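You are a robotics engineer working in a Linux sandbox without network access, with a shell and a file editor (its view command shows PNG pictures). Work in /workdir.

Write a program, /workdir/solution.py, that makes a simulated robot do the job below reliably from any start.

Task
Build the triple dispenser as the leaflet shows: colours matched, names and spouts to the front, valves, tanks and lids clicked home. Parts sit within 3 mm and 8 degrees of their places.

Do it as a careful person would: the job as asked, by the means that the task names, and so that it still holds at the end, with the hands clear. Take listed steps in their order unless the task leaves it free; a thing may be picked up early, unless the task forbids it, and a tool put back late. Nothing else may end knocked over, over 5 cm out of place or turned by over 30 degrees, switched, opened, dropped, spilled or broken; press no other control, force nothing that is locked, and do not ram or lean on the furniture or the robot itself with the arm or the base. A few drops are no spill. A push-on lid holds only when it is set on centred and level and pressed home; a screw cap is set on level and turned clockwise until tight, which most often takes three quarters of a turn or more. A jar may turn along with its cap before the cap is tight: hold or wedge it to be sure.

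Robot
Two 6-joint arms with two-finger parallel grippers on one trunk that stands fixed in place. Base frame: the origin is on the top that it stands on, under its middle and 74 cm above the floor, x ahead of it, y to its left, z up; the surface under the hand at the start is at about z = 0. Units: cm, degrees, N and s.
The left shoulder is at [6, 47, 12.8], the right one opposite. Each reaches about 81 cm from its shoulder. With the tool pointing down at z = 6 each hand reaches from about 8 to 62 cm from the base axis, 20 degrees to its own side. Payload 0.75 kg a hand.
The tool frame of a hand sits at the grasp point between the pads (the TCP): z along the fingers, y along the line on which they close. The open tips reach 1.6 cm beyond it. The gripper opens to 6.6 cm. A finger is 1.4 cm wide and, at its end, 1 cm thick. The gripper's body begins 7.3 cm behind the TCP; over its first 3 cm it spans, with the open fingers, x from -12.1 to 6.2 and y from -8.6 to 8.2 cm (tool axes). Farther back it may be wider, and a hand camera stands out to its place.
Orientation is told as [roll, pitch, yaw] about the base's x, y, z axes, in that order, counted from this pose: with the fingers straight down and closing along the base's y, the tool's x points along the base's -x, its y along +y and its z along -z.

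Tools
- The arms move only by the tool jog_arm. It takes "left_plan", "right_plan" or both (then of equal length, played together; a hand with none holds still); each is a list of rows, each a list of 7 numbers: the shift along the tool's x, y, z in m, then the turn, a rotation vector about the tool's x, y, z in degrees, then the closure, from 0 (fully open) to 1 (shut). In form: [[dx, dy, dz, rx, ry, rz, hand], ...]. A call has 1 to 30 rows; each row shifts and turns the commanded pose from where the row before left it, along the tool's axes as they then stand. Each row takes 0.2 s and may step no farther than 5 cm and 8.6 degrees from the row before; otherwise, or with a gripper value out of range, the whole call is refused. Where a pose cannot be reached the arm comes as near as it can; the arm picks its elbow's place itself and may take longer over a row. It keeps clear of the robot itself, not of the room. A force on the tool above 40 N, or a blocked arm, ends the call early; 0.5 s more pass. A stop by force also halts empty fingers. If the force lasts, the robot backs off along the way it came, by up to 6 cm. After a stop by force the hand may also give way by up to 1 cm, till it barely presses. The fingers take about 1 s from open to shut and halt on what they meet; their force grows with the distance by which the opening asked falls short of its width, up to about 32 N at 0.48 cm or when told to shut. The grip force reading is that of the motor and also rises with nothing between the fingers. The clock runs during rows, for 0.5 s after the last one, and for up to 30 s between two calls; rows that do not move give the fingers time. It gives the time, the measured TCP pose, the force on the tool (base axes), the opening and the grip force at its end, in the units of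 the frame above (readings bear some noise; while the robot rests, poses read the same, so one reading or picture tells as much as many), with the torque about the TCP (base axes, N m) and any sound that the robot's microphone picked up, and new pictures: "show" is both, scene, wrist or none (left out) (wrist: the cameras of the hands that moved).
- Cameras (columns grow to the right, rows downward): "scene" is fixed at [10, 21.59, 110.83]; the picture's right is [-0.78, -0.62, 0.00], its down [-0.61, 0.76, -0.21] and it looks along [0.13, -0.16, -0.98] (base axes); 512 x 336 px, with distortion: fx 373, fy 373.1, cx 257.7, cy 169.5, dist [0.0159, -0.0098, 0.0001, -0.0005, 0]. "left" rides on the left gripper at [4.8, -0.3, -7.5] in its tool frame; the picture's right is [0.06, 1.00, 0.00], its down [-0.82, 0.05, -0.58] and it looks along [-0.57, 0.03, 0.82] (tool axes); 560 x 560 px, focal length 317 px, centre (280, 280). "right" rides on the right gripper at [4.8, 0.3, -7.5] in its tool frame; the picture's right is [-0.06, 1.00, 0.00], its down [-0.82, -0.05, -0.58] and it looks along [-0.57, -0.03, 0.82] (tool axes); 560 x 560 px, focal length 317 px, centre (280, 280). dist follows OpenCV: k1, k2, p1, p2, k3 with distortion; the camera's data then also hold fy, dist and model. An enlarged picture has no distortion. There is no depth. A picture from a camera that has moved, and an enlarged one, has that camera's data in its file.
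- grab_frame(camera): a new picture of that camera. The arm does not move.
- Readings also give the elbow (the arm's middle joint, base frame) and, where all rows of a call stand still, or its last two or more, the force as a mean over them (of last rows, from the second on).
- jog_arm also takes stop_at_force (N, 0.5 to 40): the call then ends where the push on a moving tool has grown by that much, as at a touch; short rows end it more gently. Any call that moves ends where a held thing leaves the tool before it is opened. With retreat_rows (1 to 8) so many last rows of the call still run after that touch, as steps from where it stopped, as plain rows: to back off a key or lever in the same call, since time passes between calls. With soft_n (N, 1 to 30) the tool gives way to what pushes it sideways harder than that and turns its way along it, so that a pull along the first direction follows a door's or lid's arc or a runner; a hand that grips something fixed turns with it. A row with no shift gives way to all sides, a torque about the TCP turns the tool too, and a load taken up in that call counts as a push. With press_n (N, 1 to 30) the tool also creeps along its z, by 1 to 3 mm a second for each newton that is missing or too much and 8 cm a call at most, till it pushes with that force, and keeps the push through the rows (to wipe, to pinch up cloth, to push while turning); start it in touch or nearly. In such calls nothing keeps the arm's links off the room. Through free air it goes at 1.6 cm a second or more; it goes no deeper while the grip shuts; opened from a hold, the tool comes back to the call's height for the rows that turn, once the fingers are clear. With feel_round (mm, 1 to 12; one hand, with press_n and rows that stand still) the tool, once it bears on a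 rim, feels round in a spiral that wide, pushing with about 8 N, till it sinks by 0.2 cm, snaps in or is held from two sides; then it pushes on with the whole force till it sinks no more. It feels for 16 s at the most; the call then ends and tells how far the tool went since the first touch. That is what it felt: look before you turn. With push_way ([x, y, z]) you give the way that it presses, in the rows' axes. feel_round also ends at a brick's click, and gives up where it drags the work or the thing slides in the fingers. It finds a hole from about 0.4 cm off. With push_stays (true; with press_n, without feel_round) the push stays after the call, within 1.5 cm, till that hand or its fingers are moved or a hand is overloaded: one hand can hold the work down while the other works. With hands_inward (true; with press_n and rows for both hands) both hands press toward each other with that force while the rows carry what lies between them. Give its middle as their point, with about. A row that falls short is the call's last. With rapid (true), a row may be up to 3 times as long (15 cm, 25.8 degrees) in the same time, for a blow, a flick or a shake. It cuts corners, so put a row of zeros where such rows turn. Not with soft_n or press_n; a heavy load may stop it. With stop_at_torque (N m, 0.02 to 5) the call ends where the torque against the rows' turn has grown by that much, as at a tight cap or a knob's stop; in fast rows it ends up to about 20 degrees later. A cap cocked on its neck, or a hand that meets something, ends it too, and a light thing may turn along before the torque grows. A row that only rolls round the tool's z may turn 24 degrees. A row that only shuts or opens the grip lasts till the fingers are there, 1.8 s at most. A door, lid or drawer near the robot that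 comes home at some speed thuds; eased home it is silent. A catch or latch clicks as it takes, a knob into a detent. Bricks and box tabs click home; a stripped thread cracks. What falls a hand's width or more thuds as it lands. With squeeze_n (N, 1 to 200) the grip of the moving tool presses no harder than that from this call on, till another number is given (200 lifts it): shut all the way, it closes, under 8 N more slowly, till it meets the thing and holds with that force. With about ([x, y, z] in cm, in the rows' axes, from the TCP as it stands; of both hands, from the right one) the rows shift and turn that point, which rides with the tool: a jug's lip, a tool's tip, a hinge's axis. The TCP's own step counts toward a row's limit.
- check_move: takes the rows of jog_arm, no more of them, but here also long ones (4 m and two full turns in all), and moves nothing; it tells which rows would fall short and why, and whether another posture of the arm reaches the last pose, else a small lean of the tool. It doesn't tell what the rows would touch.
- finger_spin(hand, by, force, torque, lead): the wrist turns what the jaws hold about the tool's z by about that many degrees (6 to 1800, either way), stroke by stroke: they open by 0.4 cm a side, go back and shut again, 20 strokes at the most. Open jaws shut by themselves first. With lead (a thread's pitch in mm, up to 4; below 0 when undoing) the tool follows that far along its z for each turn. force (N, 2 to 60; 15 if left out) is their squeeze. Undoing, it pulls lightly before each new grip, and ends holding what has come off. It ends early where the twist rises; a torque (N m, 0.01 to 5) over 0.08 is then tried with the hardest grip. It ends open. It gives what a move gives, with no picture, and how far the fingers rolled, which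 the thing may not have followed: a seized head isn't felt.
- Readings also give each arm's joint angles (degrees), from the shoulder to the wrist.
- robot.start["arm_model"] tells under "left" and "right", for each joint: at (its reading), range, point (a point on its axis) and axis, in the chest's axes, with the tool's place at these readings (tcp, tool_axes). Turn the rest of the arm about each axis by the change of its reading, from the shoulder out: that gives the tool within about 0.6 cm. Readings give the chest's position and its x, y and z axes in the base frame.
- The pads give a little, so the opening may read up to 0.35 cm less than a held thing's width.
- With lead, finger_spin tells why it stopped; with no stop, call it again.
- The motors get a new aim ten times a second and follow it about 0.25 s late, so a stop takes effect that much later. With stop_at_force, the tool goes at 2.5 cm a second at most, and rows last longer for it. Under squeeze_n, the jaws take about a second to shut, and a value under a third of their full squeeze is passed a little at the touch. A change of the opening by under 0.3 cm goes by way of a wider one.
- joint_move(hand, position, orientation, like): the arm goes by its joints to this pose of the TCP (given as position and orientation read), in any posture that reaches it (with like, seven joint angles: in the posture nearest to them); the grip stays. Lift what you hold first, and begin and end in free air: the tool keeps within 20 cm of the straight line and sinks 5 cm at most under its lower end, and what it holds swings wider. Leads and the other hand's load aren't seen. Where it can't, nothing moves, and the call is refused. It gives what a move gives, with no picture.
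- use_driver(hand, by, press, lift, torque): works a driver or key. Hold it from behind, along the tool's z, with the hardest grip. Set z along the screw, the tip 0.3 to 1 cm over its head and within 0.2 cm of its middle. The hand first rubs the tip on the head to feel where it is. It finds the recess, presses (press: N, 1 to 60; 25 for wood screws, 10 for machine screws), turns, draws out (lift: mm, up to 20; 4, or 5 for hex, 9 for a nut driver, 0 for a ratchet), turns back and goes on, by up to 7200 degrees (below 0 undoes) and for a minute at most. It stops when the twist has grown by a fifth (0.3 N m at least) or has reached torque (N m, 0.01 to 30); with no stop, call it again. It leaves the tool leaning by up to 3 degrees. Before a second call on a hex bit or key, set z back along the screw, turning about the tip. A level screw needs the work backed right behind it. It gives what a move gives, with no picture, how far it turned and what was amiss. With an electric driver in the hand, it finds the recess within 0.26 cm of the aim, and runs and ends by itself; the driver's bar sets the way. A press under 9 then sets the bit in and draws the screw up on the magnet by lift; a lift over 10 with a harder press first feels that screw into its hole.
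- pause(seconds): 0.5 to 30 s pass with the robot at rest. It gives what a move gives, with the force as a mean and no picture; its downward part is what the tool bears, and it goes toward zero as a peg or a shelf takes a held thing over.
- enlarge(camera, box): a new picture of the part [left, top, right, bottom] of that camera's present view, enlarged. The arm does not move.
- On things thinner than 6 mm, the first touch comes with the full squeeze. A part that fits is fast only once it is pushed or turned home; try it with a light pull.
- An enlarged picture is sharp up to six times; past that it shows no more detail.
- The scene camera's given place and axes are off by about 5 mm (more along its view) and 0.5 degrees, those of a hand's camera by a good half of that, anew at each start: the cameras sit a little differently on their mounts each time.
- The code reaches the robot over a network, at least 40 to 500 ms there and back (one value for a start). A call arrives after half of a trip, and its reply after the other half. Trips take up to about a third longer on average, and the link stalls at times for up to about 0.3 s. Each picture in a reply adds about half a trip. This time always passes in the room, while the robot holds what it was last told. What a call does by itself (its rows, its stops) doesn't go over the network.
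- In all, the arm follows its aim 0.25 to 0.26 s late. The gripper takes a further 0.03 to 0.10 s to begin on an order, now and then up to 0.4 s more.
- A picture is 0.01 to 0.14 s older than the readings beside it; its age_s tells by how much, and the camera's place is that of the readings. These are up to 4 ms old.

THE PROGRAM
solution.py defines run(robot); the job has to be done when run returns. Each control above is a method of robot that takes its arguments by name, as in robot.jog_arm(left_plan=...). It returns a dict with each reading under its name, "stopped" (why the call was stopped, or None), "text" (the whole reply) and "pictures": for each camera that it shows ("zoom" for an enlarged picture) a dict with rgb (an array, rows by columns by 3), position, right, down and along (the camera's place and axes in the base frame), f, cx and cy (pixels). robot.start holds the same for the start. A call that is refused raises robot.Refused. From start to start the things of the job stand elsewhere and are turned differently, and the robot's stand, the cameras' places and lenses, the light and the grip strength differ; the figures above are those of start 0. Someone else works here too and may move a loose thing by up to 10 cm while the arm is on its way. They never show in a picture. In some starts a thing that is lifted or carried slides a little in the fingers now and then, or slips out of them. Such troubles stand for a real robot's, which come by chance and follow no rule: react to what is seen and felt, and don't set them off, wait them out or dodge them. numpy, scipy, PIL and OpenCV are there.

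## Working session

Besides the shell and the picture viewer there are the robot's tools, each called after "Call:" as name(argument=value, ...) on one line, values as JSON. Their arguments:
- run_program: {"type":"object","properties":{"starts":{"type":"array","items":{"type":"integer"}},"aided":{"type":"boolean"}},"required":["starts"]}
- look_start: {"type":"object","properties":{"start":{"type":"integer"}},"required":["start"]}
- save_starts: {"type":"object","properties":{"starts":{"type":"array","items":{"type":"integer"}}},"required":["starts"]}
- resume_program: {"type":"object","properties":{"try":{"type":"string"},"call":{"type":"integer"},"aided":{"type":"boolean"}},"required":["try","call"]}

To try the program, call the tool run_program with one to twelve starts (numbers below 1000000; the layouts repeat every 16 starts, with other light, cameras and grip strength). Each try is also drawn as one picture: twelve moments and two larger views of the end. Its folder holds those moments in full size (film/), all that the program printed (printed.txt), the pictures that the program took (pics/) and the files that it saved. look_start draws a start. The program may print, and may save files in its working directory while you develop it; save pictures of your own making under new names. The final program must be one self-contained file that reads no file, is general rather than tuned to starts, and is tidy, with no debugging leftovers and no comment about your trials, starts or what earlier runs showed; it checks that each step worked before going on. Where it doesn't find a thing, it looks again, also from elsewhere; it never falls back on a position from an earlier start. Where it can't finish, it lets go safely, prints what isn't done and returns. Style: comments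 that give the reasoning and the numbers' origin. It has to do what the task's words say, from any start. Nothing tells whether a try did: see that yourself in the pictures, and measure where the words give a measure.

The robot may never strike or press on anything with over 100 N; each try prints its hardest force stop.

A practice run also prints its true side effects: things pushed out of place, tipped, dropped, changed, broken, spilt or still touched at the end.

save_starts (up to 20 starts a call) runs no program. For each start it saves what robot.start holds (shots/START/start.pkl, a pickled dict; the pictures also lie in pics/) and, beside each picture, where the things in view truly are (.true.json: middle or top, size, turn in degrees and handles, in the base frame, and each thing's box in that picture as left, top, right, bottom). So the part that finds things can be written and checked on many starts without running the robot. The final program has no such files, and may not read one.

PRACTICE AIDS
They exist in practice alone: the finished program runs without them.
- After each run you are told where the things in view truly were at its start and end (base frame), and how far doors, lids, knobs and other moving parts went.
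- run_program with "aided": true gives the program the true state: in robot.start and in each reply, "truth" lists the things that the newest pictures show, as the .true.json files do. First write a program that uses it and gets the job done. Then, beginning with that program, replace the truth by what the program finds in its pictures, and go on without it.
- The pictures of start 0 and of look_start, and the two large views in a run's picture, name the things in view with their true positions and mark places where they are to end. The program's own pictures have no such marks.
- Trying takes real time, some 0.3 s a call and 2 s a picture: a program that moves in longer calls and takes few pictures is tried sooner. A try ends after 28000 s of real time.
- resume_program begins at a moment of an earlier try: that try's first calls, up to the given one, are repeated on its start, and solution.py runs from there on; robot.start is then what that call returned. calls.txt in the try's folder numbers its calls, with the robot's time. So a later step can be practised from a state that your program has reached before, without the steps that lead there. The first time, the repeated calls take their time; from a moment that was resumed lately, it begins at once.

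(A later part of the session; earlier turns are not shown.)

Call:
run_program(starts=[168,169,170,171,172,173,174,175,176,177,178,179], aided=true)

```text
start 168: the program ran to its end; ended at 1850 s after 1060 calls; force stops 0; side effects: none; picture: runs/052_start168/film.png
truly, at the start (base frame, cm): name plate middle [22.6, 15.8, 1.2], turned -23.0 degrees; rubber seal middle [44.4, 14.3, 0.5], turned 138.0 degrees; strainer middle [51.4, 22.3, 1.5], turned 1.0 degrees; name plate middle [50.8, -24.7, 1.2], turned 159.0 degrees; rubber seal middle [47.7, 56.3, 0.5], turned -58.0 degrees; strainer middle [16.6, -5.8, 1.5], turned 77.0 degrees; name plate middle [21.2, 3.1, 1.2], turned -40.0 degrees; rubber seal middle [44.9, 20.4, 0.5], turned -51.0 degrees; strainer middle [16.5, -14.9, 1.5], turned 121.0 degrees; dosing valve middle [31.6, 52.1, 2.6], turned -84.0 degrees; dispenser tank middle [39.9, 46.9, 4.0], turned -78.0 degrees; tank lid middle [33.3, -20.4, 1.2], turned -42.0 degrees; dosing valve middle [18.3, 32.9, 2.6], turned -102.0 degrees; dispenser tank middle [59.8, 42.8, 4.0], turned -105.0 degrees; tank lid middle [46.7, 3.5, 1.2], turned 59.0 degrees; dosing valve middle [27.9, 41.0, 2.6], turned -80.0 degrees
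truly, at the end (base frame, cm): name plate middle [27.3, 23.5, 1.8], turned -90.0 degrees; name plate middle [27.3, 15.0, 1.8], turned -90.0 degrees; name plate middle [27.3, 6.5, 1.8], turned -91.0 degrees; dosing valve middle [35.2, 23.5, 5.4], turned -90.0 degrees; dispenser tank middle [36.5, 23.5, 10.4], turned -119.0 degrees; tank lid middle [36.5, 23.5, 14.8], turned 39.0 degrees; dosing valve middle [35.2, 15.0, 5.4], turned -90.0 degrees; dispenser tank middle [36.5, 15.0, 10.4], turned -140.0 degrees; tank lid middle [36.5, 15.0, 14.8], turned 63.0 degrees; dosing valve middle [35.2, 6.5, 5.4], turned -90.0 degrees; dispenser tank middle [36.5, 6.5, 10.4], turned 86.0 degrees; tank lid middle [36.5, 6.5, 14.8], turned 179.0 degrees
base [36.41 15.56 -0.04  0.38] n 18 least 18 fronts? 1 t 91.2
The dispenser is built.
g.val l0 DROP:travel seat=inf seat=inf; <green valve does not sit in its plac>; X-; X90^; !str c213 ; <strainer is not where it was.>; X0; X0; !tan c513 ; X90; X0; o.tan l0 x2 | TOPt snap, pop . PINCHv snap; !str c673 thud DROP:travel; X0; !lid c768 thud DROP:travel; X-; X-; X-; X1^; X0; o.lid r-32 | TOPl . . . snap, pop . PINCHv snap; b.lid l0 x2 | TOPl . snap, pop . PINCHv snap
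owed 0 cpu 340

start 169: the program ran to its end; ended at 1521 s after 913 calls; force stops 0; side effects: none; picture: runs/052_start169/film.png
truly, at the start (base frame, cm): name plate middle [12.8, -19.1, 1.2], turned 150.0 degrees; rubber seal middle [25.1, 43.2, 0.5], turned -89.0 degrees; strainer middle [23.0, -6.3, 1.5], turned 94.0 degrees; name plate middle [14.9, 11.2, 1.2], turned 158.0 degrees; rubber seal middle [37.8, 20.8, 0.5], turned -171.0 degrees; strainer middle [25.0, -24.3, 1.5], turned 62.0 degrees; name plate middle [51.0, -26.4, 1.2], turned 9.0 degrees; rubber seal middle [53.1, 44.7, 0.5], turned -74.0 degrees; strainer middle [42.0, 10.0, 1.5], turned -102.0 degrees; dosing valve middle [28.5, 54.3, 2.6], turned 157.0 degrees; dispenser tank middle [52.1, 38.6, 4.0], turned -4.0 degrees; tank lid middle [41.5, -30.6, 1.2], turned -176.0 degrees; dosing valve middle [17.6, 36.0, 2.6], turned -80.0 degrees; dispenser tank middle [40.4, 49.9, 4.0], turned -109.0 degrees; tank lid middle [41.0, -4.8, 1.2], turned -107.0 degrees; dosing valve middle [28.2, 36.2, 2.6], turned -57.0 degrees
truly, at the end (base frame, cm): name plate middle [22.3, 23.5, 1.8], turned -90.0 degrees; name plate middle [22.3, 15.0, 1.8], turned -90.0 degrees; name plate middle [22.3, 6.5, 1.8], turned -90.0 degrees; rubber seal middle [31.5, 6.5, 6.9], turned 145.0 degrees; dosing valve middle [30.2, 23.5, 5.4], turned -90.0 degrees; dispenser tank middle [31.5, 23.5, 10.4], turned -41.0 degrees; tank lid middle [31.5, 23.5, 14.8], turned -73.0 degrees; dosing valve middle [30.2, 15.0, 5.4], turned -90.0 degrees; dispenser tank middle [31.5, 15.0, 10.4], turned -171.0 degrees; tank lid middle [31.5, 15.0, 14.8], turned -87.0 degrees; dosing valve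 middle [30.2, 6.5, 5.4], turned -90.0 degrees; dispenser tank middle [31.5, 6.5, 10.4], turned -164.0 degrees; tank lid middle [31.5, 6.5, 14.8], turned -42.0 degrees
base [31.69 15.04 -0.06 -0.07] n 18 least 17 fronts? 0 t 93.0
The dispenser is built.
!pla c65 thud DROP:travel; X158^; X90; X90; X0; b.pla l0 seat=inf; !val c350 ; <orange valve is not where it was.>; X0; g.tan l0 | TOPt snap, pop . PINCHv snap
owed 0 cpu 270

start 170: the program ran to its end; ended at 1446 s after 745 calls; force stops 0; side effects: none; picture: runs/052_start170/film.png
truly, at the start (base frame, cm): name plate middle [49.9, -11.7, 1.2], turned -57.0 degrees; rubber seal middle [51.3, -1.4, 0.5], turned -23.0 degrees; strainer middle [44.2, -0.2, 1.5], turned -130.0 degrees; name plate middle [62.6, -30.4, 1.2], turned 174.0 degrees; rubber seal middle [31.7, 33.7, 0.5], turned 176.0 degrees; strainer middle [14.1, -8.3, 1.5], turned 142.0 degrees; name plate middle [23.1, -4.1, 1.2], turned 67.0 degrees; rubber seal middle [46.4, 16.1, 0.5], turned -177.0 degrees; strainer middle [35.9, -50.2, 1.5], turned 23.0 degrees; dosing valve middle [18.3, 32.6, 2.6], turned -102.0 degrees; dispenser tank middle [39.8, 21.3, 4.0], turned -84.0 degrees; tank lid middle [49.9, -30.2, 1.2], turned -53.0 degrees; dosing valve middle [19.4, 9.3, 2.6], turned -139.0 degrees; dispenser tank middle [46.4, 29.1, 4.0], turned -79.0 degrees; tank lid middle [38.3, -19.0, 1.2], turned 133.0 degrees; dosing valve middle [18.1, 19.2, 2.6], turned 17.0 degrees
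truly, at the end (base frame, cm): name plate middle [27.3, 8.5, 1.8], turned -90.0 degrees; rubber seal middle [36.5, -8.5, 6.9], turned -5.0 degrees; strainer middle [26.0, -20.8, 1.5], turned -37.0 degrees; name plate middle [27.3, 0.0, 1.8], turned -91.0 degrees; strainer middle [14.1, -8.3, 1.5], turned 142.0 degrees; name plate middle [27.3, -8.5, 1.8], turned -90.0 degrees; strainer middle [35.9, -50.2, 1.5], turned 23.0 degrees; dosing valve middle [35.2, 8.5, 5.4], turned -90.0 degrees; dispenser tank middle [36.5, 8.5, 10.4], turned 154.0 degrees; tank lid middle [49.9, -30.2, 1.2], turned -53.0 degrees; dosing valve middle [35.2, 0.0, 5.4], turned -90.0 degrees; dispenser tank middle [36.5, 0.0, 10.4], turned -119.0 degrees; tank lid middle [38.3, -19.0, 1.2], turned 133.0 degrees; dosing valve middle [35.2, -8.5, 5.4], turned -90.0 degrees; dispenser tank middle [56.9, -1.7, 4.5], turned -131.0 degrees; tank lid middle [40.3, -31.0, 1.2], turned -120.0 degrees
base [36.09 -0.43  0.03 -0.83] n 18 least 16 fronts? 1 t 99.0
Giving up: the orange tank is not where it was.
Not done: orange tank, blue strainer, green strainer, orange strainer, blue lid, green lid, orange lid.
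!tan c363 thud DROP:travel; X90; SHOVE; X90; X90; X90; X0; o.tan l-32 thud DROP:travel seat=inf seat=inf; <orange tank does not sit in its plac>; X-; X137^; !tan c648 ; <orange tank is not where it was.>; X137^; !tan c667 ; <orange tank is not where it was.>; X137^; !tan c686 ; <orange tank is not where it was.>; X137^; !tan c705 ; <orange tank is not where it was.>; X137^; !tan c724 ; <orange tank is not where it was.>; X137^; !tan c743 
owed 0 cpu 250

start 171: the program ran to its end; ended at 1515 s after 915 calls; force stops 0; side effects: none; picture: runs/052_start171/film.png
truly, at the start (base frame, cm): name plate middle [17.8, -23.3, 1.2], turned 150.0 degrees; rubber seal middle [53.9, 3.9, 0.5], turned -169.0 degrees; strainer middle [49.8, -16.3, 1.5], turned -50.0 degrees; name plate middle [53.0, -25.2, 1.2], turned -170.0 degrees; rubber seal middle [50.7, 56.0, 0.5], turned -76.0 degrees; strainer middle [16.0, 2.0, 1.5], turned 50.0 degrees; name plate middle [24.6, -20.6, 1.2], turned 104.0 degrees; rubber seal middle [52.5, 17.2, 0.5], turned 21.0 degrees; strainer middle [46.5, 0.8, 1.5], turned 20.0 degrees; dosing valve middle [30.9, 50.6, 2.6], turned 137.0 degrees; dispenser tank middle [54.5, 39.5, 4.0], turned -112.0 degrees; tank lid middle [44.1, -35.7, 1.2], turned -118.0 degrees; dosing valve middle [33.2, 29.0, 2.6], turned -62.0 degrees; dispenser tank middle [46.5, 50.1, 4.0], turned -101.0 degrees; tank lid middle [36.1, -11.5, 1.2], turned 175.0 degrees; dosing valve middle [31.6, 39.4, 2.6], turned -82.0 degrees
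truly, at the end (base frame, cm): name plate middle [27.3, 18.5, 1.8], turned -90.0 degrees; name plate middle [27.3, 10.0, 1.8], turned -90.0 degrees; name plate middle [27.3, 1.5, 1.8], turned -90.0 degrees; dosing valve middle [35.2, 18.5, 5.4], turned -90.0 degrees; dispenser tank middle [36.5, 18.5, 10.4], turned 74.0 degrees; tank lid middle [36.5, 18.5, 14.8], turned -18.0 degrees; dosing valve middle [35.2, 10.0, 5.4], turned -90.0 degrees; dispenser tank middle [36.5, 10.0, 10.4], turned -142.0 degrees; tank lid middle [36.5, 10.0, 14.8], turned -127.0 degrees; dosing valve middle [35.2, 1.5, 5.4], turned -90.0 degrees; dispenser tank middle [36.5, 1.5, 10.4], turned 123.0 degrees; tank lid middle [36.5, 1.5, 14.8], turned 159.0 degrees
base [36.80  9.84 -0.09 -0.57] n 17 least 13 fronts? 2 t 91.4
The dispenser is built.
o.pla r0 wedge1; !tan c317 ; <blue tank is not where it was.>; b.tan l0 DROP:travel seat=inf seat=inf; <blue tank does not sit in its place.>; X-; X91; SHOVE; <blue tank is not where it was.>; X91; SHOVE; X91; X0; g.tan l0 | TOPt snap, pop . PINCHv snap; !tan c554 thud DROP:travel; X90; X0
owed 0 cpu 273

start 172: the program ran to its end; ended at 2090 s after 1144 calls; force stops 0; side effects: none; picture: runs/052_start172/film.png
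truly, at the start (base frame, cm): name plate middle [17.5, 3.0, 1.2], turned -28.0 degrees; rubber seal middle [25.0, 48.5, 0.5], turned 35.0 degrees; strainer middle [50.3, 24.6, 1.5], turned -146.0 degrees; name plate middle [54.1, -11.5, 1.2], turned -109.0 degrees; rubber seal middle [43.5, 23.2, 0.5], turned -110.0 degrees; strainer middle [45.4, 1.8, 1.5], turned -66.0 degrees; name plate middle [23.6, -10.6, 1.2], turned -144.0 degrees; rubber seal middle [21.0, 21.3, 0.5], turned -178.0 degrees; strainer middle [35.1, -21.1, 1.5], turned -72.0 degrees; dosing valve middle [21.7, 37.0, 2.6], turned -4.0 degrees; dispenser tank middle [57.3, 36.2, 4.0], turned -86.0 degrees; tank lid middle [50.7, -29.9, 1.2], turned -25.0 degrees; dosing valve middle [30.9, 30.5, 2.6], turned -103.0 degrees; dispenser tank middle [54.5, 47.3, 4.0], turned -63.0 degrees; tank lid middle [31.9, -9.7, 1.2], turned -67.0 degrees; dosing valve middle [30.3, 39.6, 2.6], turned -79.0 degrees
truly, at the end (base frame, cm): name plate middle [27.3, 18.5, 1.8], turned -90.0 degrees; name plate middle [27.3, 10.0, 1.8], turned -90.0 degrees; strainer middle [36.5, 10.0, 14.1], turned -65.0 degrees; name plate middle [27.3, 1.5, 1.8], turned -90.0 degrees; dosing valve middle [35.2, 18.5, 5.4], turned -90.0 degrees; dispenser tank middle [36.5, 18.5, 10.4], turned 98.0 degrees; tank lid middle [36.5, 18.5, 14.8], turned 75.0 degrees; dosing valve middle [35.2, 10.0, 5.4], turned -90.0 degrees; dispenser tank middle [36.5, 10.0, 10.4], turned 168.0 degrees; tank lid middle [36.5, 10.0, 14.8], turned -107.0 degrees; dosing valve middle [35.2, 1.5, 5.4], turned -90.0 degrees; dispenser tank middle [36.5, 1.5, 10.4], turned -43.0 degrees; tank lid middle [36.5, 1.5, 14.8], turned -123.0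 degrees
base [36.58  9.73 -0.06 -0.52] n 18 least 20 fronts? 0 t 101.6
The dispenser is built.
o.pla r0 wedge1; !val c210 ; <left arm ended early: out of reach, >; !sea c319 DROP:travel; X0; !tan c411 DROP:travel; X90; X0; !tan c483 thud DROP:travel; X90; !str c501 ; <strainer is not where it was.>; X0; SHOVE; X90; X0; o.tan l-8 thud, thud DROP:travel seat=inf seat=inf; <orange tank does not sit in its plac>; X-; X90; X91; X90; X0; o.tan l-8 x3 | TOPt . . . . snap, pop . PINCHv snap; o.lid r-16 x4 | TOPl . . snap .
owed 0 cpu 327

start 173: the program ran to its end; ended at 1632 s after 869 calls; force stops 0; side effects: none; picture: runs/052_start173/film.png
truly, at the start (base frame, cm): name plate middle [43.3, 13.6, 1.2], turned -69.0 degrees; rubber seal middle [53.4, -2.1, 0.5], turned -44.0 degrees; strainer middle [48.5, -9.3, 1.5], turned 121.0 degrees; name plate middle [56.3, -18.7, 1.2], turned 40.0 degrees; rubber seal middle [48.9, 22.4, 0.5], turned -58.0 degrees; strainer middle [53.0, -34.3, 1.5], turned -77.0 degrees; name plate middle [47.0, -26.5, 1.2], turned 141.0 degrees; rubber seal middle [53.0, 28.5, 0.5], turned 157.0 degrees; strainer middle [46.0, 3.6, 1.5], turned 178.0 degrees; dosing valve middle [23.9, 47.5, 2.6], turned -80.0 degrees; dispenser tank middle [40.8, 42.3, 4.0], turned -4.0 degrees; tank lid middle [27.4, -18.0, 1.2], turned 84.0 degrees; dosing valve middle [32.2, 31.1, 2.6], turned -66.0 degrees; dispenser tank middle [51.3, 48.7, 4.0], turned 9.0 degrees; tank lid middle [39.8, -10.7, 1.2], turned -81.0 degrees; dosing valve middle [17.7, 28.5, 2.6], turned -62.0 degrees
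truly, at the end (base frame, cm): name plate middle [27.3, 18.5, 1.8], turned -90.0 degrees; strainer middle [36.5, 1.4, 14.1], turned 130.0 degrees; name plate middle [27.3, 10.0, 1.8], turned -90.0 degrees; name plate middle [27.3, 1.5, 1.8], turned -90.0 degrees; dosing valve middle [35.2, 18.5, 5.4], turned -90.0 degrees; dispenser tank middle [36.5, 18.5, 10.4], turned -44.0 degrees; tank lid middle [36.5, 18.5, 14.8], turned 104.0 degrees; dosing valve middle [35.2, 10.0, 5.4], turned -90.0 degrees; dispenser tank middle [36.5, 10.0, 10.4], turned 78.0 degrees; tank lid middle [36.5, 10.0, 14.8], turned -124.0 degrees; dosing valve middle [35.2, 1.5, 5.4], turned -90.0 degrees; dispenser tank middle [36.5, 1.5, 10.4], turned -142.0 degrees; tank lid middle [36.5, 1.5, 14.8], turned -35.0 degrees
base [36.27 10.16  0.01  0.19] n 18 least 14 fronts? 0 t 107.2
The dispenser is built.
!tan c386 DROP:travel; X90; X0; !tan c496 thud DROP:travel; X90; X0; o.tan l-8 x2 | TOPt snap, pop . PINCHv snap; !str c655 DROP:travel; X0; g.lid r-40 | TOPl . . snap, pop . PINCHv snap
owed 0 cpu 236

start 174: the program ran to its end; ended at 2113 s after 1062 calls; force stops 0; side effects: none; picture: runs/052_start174/film.png
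truly, at the start (base frame, cm): name plate middle [15.1, -24.1, 1.2], turned -147.0 degrees; rubber seal middle [40.6, 28.3, 0.5], turned -116.0 degrees; strainer middle [46.2, 16.9, 1.5], turned 22.0 degrees; name plate middle [42.3, -16.9, 1.2], turned 66.0 degrees; rubber seal middle [11.9, 35.0, 0.5], turned -78.0 degrees; strainer middle [57.7, -28.2, 1.5], turned -150.0 degrees; name plate middle [44.9, 2.1, 1.2], turned -71.0 degrees; rubber seal middle [58.1, 47.8, 0.5], turned 65.0 degrees; strainer middle [19.5, -5.0, 1.5], turned -97.0 degrees; dosing valve middle [25.8, 50.2, 2.6], turned -136.0 degrees; dispenser tank middle [42.0, 37.5, 4.0], turned -177.0 degrees; tank lid middle [43.5, -36.8, 1.2], turned 82.0 degrees; dosing valve middle [24.8, 27.8, 2.6], turned -59.0 degrees; dispenser tank middle [46.9, 47.7, 4.0], turned -87.0 degrees; tank lid middle [35.2, -13.8, 1.2], turned 34.0 degrees; dosing valve middle [30.8, 38.3, 2.6], turned -82.0 degrees
truly, at the end (base frame, cm): name plate middle [27.3, 18.5, 1.8], turned -90.0 degrees; strainer middle [36.5, 18.5, 14.1], turned 5.0 degrees; name plate middle [27.3, 10.0, 1.8], turned -90.0 degrees; name plate middle [27.3, 1.5, 1.8], turned -89.0 degrees; dosing valve middle [35.2, 18.5, 5.4], turned -90.0 degrees; dispenser tank middle [36.5, 18.5, 10.4], turned -3.0 degrees; tank lid middle [36.5, 18.5, 14.8], turned -178.0 degrees; dosing valve middle [35.2, 10.0, 5.4], turned -90.0 degrees; dispenser tank middle [36.5, 10.0, 10.4], turned -146.0 degrees; tank lid middle [36.5, 10.0, 14.8], turned 55.0 degrees; dosing valve middle [35.2, 1.5, 5.4], turned -90.0 degrees; dispenser tank middle [36.5, 1.5, 10.4], turned 178.0 degrees; tank lid middle [36.5, 1.5, 14.8], turned 117.0 degrees
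base [37.07 10.23 -0.01  0.63] n 18 least 12 fronts? 0 t 110.9
The dispenser is built.
g.pla r16 wedge1; !pla c125 ; <orange plate is not where it was.>; sea l24 x2 wedge1; b.tan l0 DROP:travel seat=inf seat=inf; <blue tank does not sit in its place.>; X-; X90; X90; X90; X0; g.tan l0 | TOPt snap, pop . PINCHv snap; !tan c583 thud DROP:travel; X90; !tan c604 ; <there is no room for hand at ora>; SHOVE; X90; X0; !str c798 ; <strainer is not where it was.>; X73; X0
owed 0 cpu 336

start 175: the program ran to its end; ended at 1286 s after 860 calls; force stops 0; side effects: none; picture: runs/052_start175/film.png
truly, at the start (base frame, cm): name plate middle [44.7, 4.0, 1.2], turned 117.0 degrees; rubber seal middle [39.5, 3.3, 0.5], turned -15.0 degrees; strainer middle [12.9, 10.2, 1.5], turned -65.0 degrees; name plate middle [46.2, -26.2, 1.2], turned -56.0 degrees; rubber seal middle [43.2, 22.0, 0.5], turned 27.0 degrees; strainer middle [26.4, -26.0, 1.5], turned -171.0 degrees; name plate middle [57.2, -13.1, 1.2], turned 23.0 degrees; rubber seal middle [51.1, 44.5, 0.5], turned 177.0 degrees; strainer middle [19.8, -18.2, 1.5], turned 87.0 degrees; dosing valve middle [34.9, 56.4, 2.6], turned 133.0 degrees; dispenser tank middle [35.9, 41.4, 4.0], turned -92.0 degrees; tank lid middle [33.3, -23.3, 1.2], turned -90.0 degrees; dosing valve middle [12.9, 32.7, 2.6], turned -90.0 degrees; dispenser tank middle [47.9, 51.1, 4.0], turned -98.0 degrees; tank lid middle [40.9, -4.6, 1.2], turned -84.0 degrees; dosing valve middle [19.8, 47.3, 2.6], turned -121.0 degrees
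truly, at the end (base frame, cm): name plate middle [22.3, 23.5, 1.8], turned -90.0 degrees; name plate middle [22.3, 15.0, 1.8], turned -90.0 degrees; name plate middle [22.3, 6.5, 1.8], turned -90.0 degrees; dosing valve middle [30.2, 23.5, 5.4], turned -90.0 degrees; dispenser tank middle [31.5, 23.5, 10.4], turned 113.0 degrees; tank lid middle [31.5, 23.5, 14.9], turned -9.0 degrees; dosing valve middle [30.2, 15.0, 5.4], turned -90.0 degrees; dispenser tank middle [31.5, 15.0, 10.4], turned -178.0 degrees; tank lid middle [31.5, 15.0, 14.8], turned -71.0 degrees; dosing valve middle [30.2, 6.5, 5.4], turned -90.0 degrees; dispenser tank middle [31.5, 6.5, 10.4], turned -135.0 degrees; tank lid middle [31.5, 6.5, 14.9], turned 45.0 degrees
base [32.00 14.81 -0.06  0.48] n 18 least 17 fronts? 0 t 85.4
The dispenser is built.
!pla c142 ; <orange plate is not where it was.>; o.pla r0 seat=inf; !tan c454 thud DROP:travel; X90; X0; b.tan l0 | TOPt snap, pop . PINCHv snap; !tan c571 thud DROP:travel; X0
owed 0 cpu 225

start 176: the program ran to its end; ended at 1957 s after 972 calls; force stops 0; side effects: none; picture: runs/052_start176/film.png
truly, at the start (base frame, cm): name plate middle [15.7, -16.6, 1.2], turned 131.0 degrees; rubber seal middle [16.5, 18.6, 0.5], turned 110.0 degrees; strainer middle [23.8, 10.5, 1.5], turned 38.0 degrees; name plate middle [49.3, -20.2, 1.2], turned -143.0 degrees; rubber seal middle [49.0, 7.9, 0.5], turned -74.0 degrees; strainer middle [49.9, -0.7, 1.5], turned -83.0 degrees; name plate middle [52.6, -6.6, 1.2], turned -10.0 degrees; rubber seal middle [32.6, 40.7, 0.5], turned -85.0 degrees; strainer middle [38.5, -18.6, 1.5], turned -115.0 degrees; dosing valve middle [31.1, 49.5, 2.6], turned 72.0 degrees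; dispenser tank middle [40.4, 32.2, 4.0], turned -92.0 degrees; tank lid middle [38.9, -28.6, 1.2], turned 55.0 degrees; dosing valve middle [30.9, 30.4, 2.6], turned -95.0 degrees; dispenser tank middle [51.8, 42.2, 4.0], turned -171.0 degrees; tank lid middle [41.2, -9.5, 1.2], turned -82.0 degrees; dosing valve middle [40.6, 40.3, 2.6], turned -96.0 degrees
truly, at the end (base frame, cm): name plate middle [27.3, 18.5, 1.8], turned -90.0 degrees; name plate middle [27.3, 10.0, 1.8], turned -90.0 degrees; strainer middle [36.5, 10.0, 14.1], turned -75.0 degrees; name plate middle [27.3, 1.5, 1.8], turned -90.0 degrees; dosing valve middle [35.2, 18.5, 5.4], turned -90.0 degrees; dispenser tank middle [36.5, 18.5, 10.4], turned -152.0 degrees; tank lid middle [36.5, 18.5, 14.8], turned 154.0 degrees; dosing valve middle [35.2, 10.0, 5.4], turned -90.0 degrees; dispenser tank middle [36.5, 10.0, 10.4], turned 131.0 degrees; tank lid middle [36.5, 10.0, 14.8], turned -121.0 degrees; dosing valve middle [35.2, 1.5, 5.4], turned -90.0 degrees; dispenser tank middle [36.5, 1.5, 10.4], turned 169.0 degrees; tank lid middle [36.5, 1.5, 14.8], turned -97.0 degrees
base [36.49 10.20 -0.07  0.15] n 18 least 15 fronts? 2 t 115.7
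The dispenser is built.
!val c151 ; <green valve is not where it was.>; !val c252 thud DROP:travel; X0; !tan c432 thud DROP:travel; X90; X0; o.tan l-8 DROP:travel seat=inf seat=inf; <orange tank does not sit in its plac>; X-; X90; !tan c617 ; <there is no room for hand at ora>; X0; !str c732 ; <strainer is not where it was.>; X0; !str c791 ; <right hand met something on its way >
owed 0 cpu 297

start 177: the program ran to its end; ended at 1218 s after 762 calls; force stops 0; side effects: none; picture: runs/052_start177/film.png
truly, at the start (base frame, cm): name plate middle [16.1, -18.5, 1.2], turned 119.0 degrees; rubber seal middle [39.6, 12.6, 0.5], turned 169.0 degrees; strainer middle [20.7, -26.2, 1.5], turned -81.0 degrees; name plate middle [11.8, -29.9, 1.2], turned -66.0 degrees; rubber seal middle [28.7, 42.5, 0.5], turned 70.0 degrees; strainer middle [44.3, -15.2, 1.5], turned -53.0 degrees; name plate middle [28.1, -16.0, 1.2], turned 112.0 degrees; rubber seal middle [44.1, 44.1, 0.5], turned 79.0 degrees; strainer middle [56.9, -20.2, 1.5], turned 43.0 degrees; dosing valve middle [26.4, 50.3, 2.6], turned 126.0 degrees; dispenser tank middle [40.8, 33.2, 4.0], turned -65.0 degrees; tank lid middle [46.6, -33.4, 1.2], turned -57.0 degrees; dosing valve middle [31.5, 24.4, 2.6], turned -70.0 degrees; dispenser tank middle [55.1, 39.7, 4.0], turned 177.0 degrees; tank lid middle [36.6, -16.0, 1.2], turned -91.0 degrees; dosing valve middle [21.9, 35.2, 2.6], turned -110.0 degrees
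truly, at the end (base frame, cm): name plate middle [22.3, 13.5, 1.8], turned -90.0 degrees; name plate middle [22.3, 5.0, 1.8], turned -90.0 degrees; name plate middle [22.3, -3.5, 1.8], turned -90.0 degrees; strainer middle [31.5, 13.6, 14.1], turned 165.0 degrees; dosing valve middle [30.2, 13.5, 5.4], turned -90.0 degrees; dispenser tank middle [31.5, 13.5, 10.4], turned -109.0 degrees; tank lid middle [31.5, 13.5, 14.8], turned 47.0 degrees; dosing valve middle [30.2, 5.0, 5.4], turned -90.0 degrees; dispenser tank middle [31.5, 5.0, 10.4], turned -86.0 degrees; tank lid middle [31.5, 5.0, 14.8], turned -108.0 degrees; dosing valve middle [30.2, -3.5, 5.4], turned -90.0 degrees; dispenser tank middle [31.5, -3.5, 10.4], turned -109.0 degrees; tank lid middle [31.5, -3.5, 14.8], turned -41.0 degrees
base [31.40  4.84 -0.04 -0.33] n 18 least 14 fronts? 2 t 91.8
The dispenser is built.
o.pla r0 wedge1; !tan c349 DROP:travel; X0; str r-40 thud DROP:travel seat=inf seat=inf; <strainer does not sit in its place.>; X-; X0; o.lid r0 x3 | TOPl snap, pop . PINCHv snap
owed 0 cpu 224

start 178: the program ran to its end; ended at 1324 s after 841 calls; force stops 0; side effects: none; picture: runs/052_start178/film.png
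truly, at the start (base frame, cm): name plate middle [41.2, 0.3, 1.2], turned -171.0 degrees; rubber seal middle [59.3, 54.8, 0.5], turned 147.0 degrees; strainer middle [50.4, -15.5, 1.5], turned -110.0 degrees; name plate middle [16.5, -9.5, 1.2], turned 164.0 degrees; rubber seal middle [47.3, 29.0, 0.5], turned -23.0 degrees; strainer middle [44.7, -25.7, 1.5], turned -166.0 degrees; name plate middle [42.3, 5.5, 1.2], turned 2.0 degrees; rubber seal middle [47.2, 59.6, 0.5], turned 26.0 degrees; strainer middle [47.7, -7.2, 1.5], turned 91.0 degrees; dosing valve middle [26.6, 56.5, 2.6], turned -108.0 degrees; dispenser tank middle [34.0, 42.4, 4.0], turned -87.0 degrees; tank lid middle [25.7, -23.2, 1.2], turned -142.0 degrees; dosing valve middle [17.6, 32.8, 2.6], turned -79.0 degrees; dispenser tank middle [48.1, 44.1, 4.0], turned -105.0 degrees; tank lid middle [26.4, -5.5, 1.2], turned -80.0 degrees; dosing valve middle [21.9, 43.6, 2.6], turned -81.0 degrees
truly, at the end (base frame, cm): name plate middle [22.3, 23.5, 1.8], turned -90.0 degrees; name plate middle [22.3, 15.0, 1.8], turned -90.0 degrees; name plate middle [22.3, 6.5, 1.8], turned -90.0 degrees; dosing valve middle [30.2, 23.5, 5.4], turned -90.0 degrees; dispenser tank middle [31.5, 23.5, 10.4], turned 128.0 degrees; tank lid middle [31.5, 23.5, 14.8], turned -55.0 degrees; dosing valve middle [30.2, 15.0, 5.4], turned -90.0 degrees; dispenser tank middle [31.5, 15.0, 10.4], turned -164.0 degrees; tank lid middle [31.5, 15.0, 14.8], turned -63.0 degrees; dosing valve middle [30.2, 6.5, 5.4], turned -90.0 degrees; dispenser tank middle [31.5, 6.5, 10.4], turned -156.0 degrees; tank lid middle [31.5, 6.5, 14.8], turned -24.0 degrees
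base [31.74 15.22 -0.04  0.01] n 18 least 12 fronts? 1 t 93.7
The dispenser is built.
o.pla l0 wedge0; b.pla l16 wedge0; g.pla l0 wedge1; !sea c257 thud DROP:travel; X0; sea l0 x2 wedge1 seat=2.4 seat=2.4; b.tan l0 thud DROP:travel seat=inf seat=inf; <blue tank does not sit in its place.>; X-; X90; X0
owed 0 cpu 228

start 179: the program ran to its end; ended at 870 s after 394 calls; force stops 0; side effects: none; picture: runs/052_start179/film.png
truly, at the start (base frame, cm): name plate middle [25.9, -28.7, 1.2], turned 62.0 degrees; rubber seal middle [53.4, 49.4, 0.5], turned 150.0 degrees; strainer middle [20.1, 6.1, 1.5], turned -56.0 degrees; name plate middle [51.5, -9.8, 1.2], turned 132.0 degrees; rubber seal middle [37.2, 27.1, 0.5], turned 146.0 degrees; strainer middle [46.7, 18.3, 1.5], turned -60.0 degrees; name plate middle [51.8, -3.0, 1.2], turned -152.0 degrees; rubber seal middle [38.0, 34.9, 0.5], turned 89.0 degrees; strainer middle [56.8, -18.5, 1.5], turned 5.0 degrees; dosing valve middle [19.6, 38.5, 2.6], turned -64.0 degrees; dispenser tank middle [47.5, 38.3, 4.0], turned -104.0 degrees; tank lid middle [43.1, -30.0, 1.2], turned 62.0 degrees; dosing valve middle [28.7, 29.0, 2.6], turned -72.0 degrees; dispenser tank middle [34.8, 54.8, 4.0], turned -98.0 degrees; tank lid middle [43.9, -4.4, 1.2], turned -117.0 degrees; dosing valve middle [36.1, 41.7, 2.6], turned -74.0 degrees
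truly, at the end (base frame, cm): name plate middle [27.2, 18.5, 1.8], turned -90.0 degrees; rubber seal middle [53.4, 49.4, 0.5], turned 150.0 degrees; strainer middle [20.1, 6.1, 1.5], turned -56.0 degrees; name plate middle [27.3, 10.0, 1.8], turned -90.0 degrees; rubber seal middle [37.2, 27.1, 0.5], turned 146.0 degrees; strainer middle [12.5, 16.5, 1.5], turned -62.0 degrees; name plate middle [27.3, 1.5, 1.8], turned -90.0 degrees; rubber seal middle [38.0, 34.9, 0.5], turned 89.0 degrees; strainer middle [56.8, -18.5, 1.5], turned 5.0 degrees; dosing valve middle [19.6, 38.5, 2.6], turned -64.0 degrees; dispenser tank middle [47.5, 38.3, 4.0], turned -104.0 degrees; tank lid middle [43.1, -30.0, 1.2], turned 62.0 degrees; dosing valve middle [28.7, 29.0, 2.6], turned -72.0 degrees; dispenser tank middle [34.8, 54.8, 4.0], turned -98.0 degrees; tank lid middle [43.9, -4.4, 1.2], turned -117.0 degrees; dosing valve middle [53.7, 11.6, 2.3], turned 162.0 degrees
base [36.84  9.69  0.03 -0.59] n 18 least 17 fronts? 0 t 106.5
Giving up: no hand can bring the orange valve to its place.
Not done: blue valve, green valve, orange valve, blue seal, green seal, orange seal, blue tank, green tank, orange tank, blue strainer, green strainer, orange strainer, blue lid, green lid, orange lid.
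!pla c152 thud; X0; o.val l0 DROP:travel seat=inf seat=inf; <orange valve does not sit in its pla>; X-; X90; <no hand can bring orange valve to it>; X89; <no hand can bring orange valve to it>; X89; <no hand can bring orange valve to it>; X89; <no hand can bring orange valve to it>; X90; <no hand can bring orange valve to it>; X89; <no hand can bring orange valve to it>; X89
owed 0 cpu 251
```

```bash
cd /workdir; ls; wc -l src/*.py
```

```text
an1.pkl
an1.py
an1.txt
an2.py
an3.py
an4.py
an5.py
an6.py
an7.py
ba.pkl
ba.py
ba2.pkl
ba2.py
base0.pkl
bases.pkl
build.py
cal.pkl
cal_base.py
cal_fing.py
cal_fing2.py
capv.py
chk.py
dbg.py
detail.txt
dev
e.py
ed.py
fv.py
hv.py
hv2.py
lv.py
mk.sh
montage.py
pics
plan_test.py
rect.py
resume.txt
runs
shots
sim.py
solution.py
src
src_v1
src_v2
src_v3
src_v4
src_v5
st1.py
st2.py
start0
t.py
t1.py
t2.py
t3.py
t4.py
ts.py
tt.py
tv.py
tv2.py
v
    81 src/10_geom.py
   149 src/20_models.py
   247 src/30_vision.py
   379 src/40_arm.py
   289 src/50_eye.py
   194 src/55_fallen.py
   349 src/60_plan.py
   228 src/70_scene.py
   303 src/80_job.py
   333 src/90_build.py
    10 src/99_run.py
  2562 total
```

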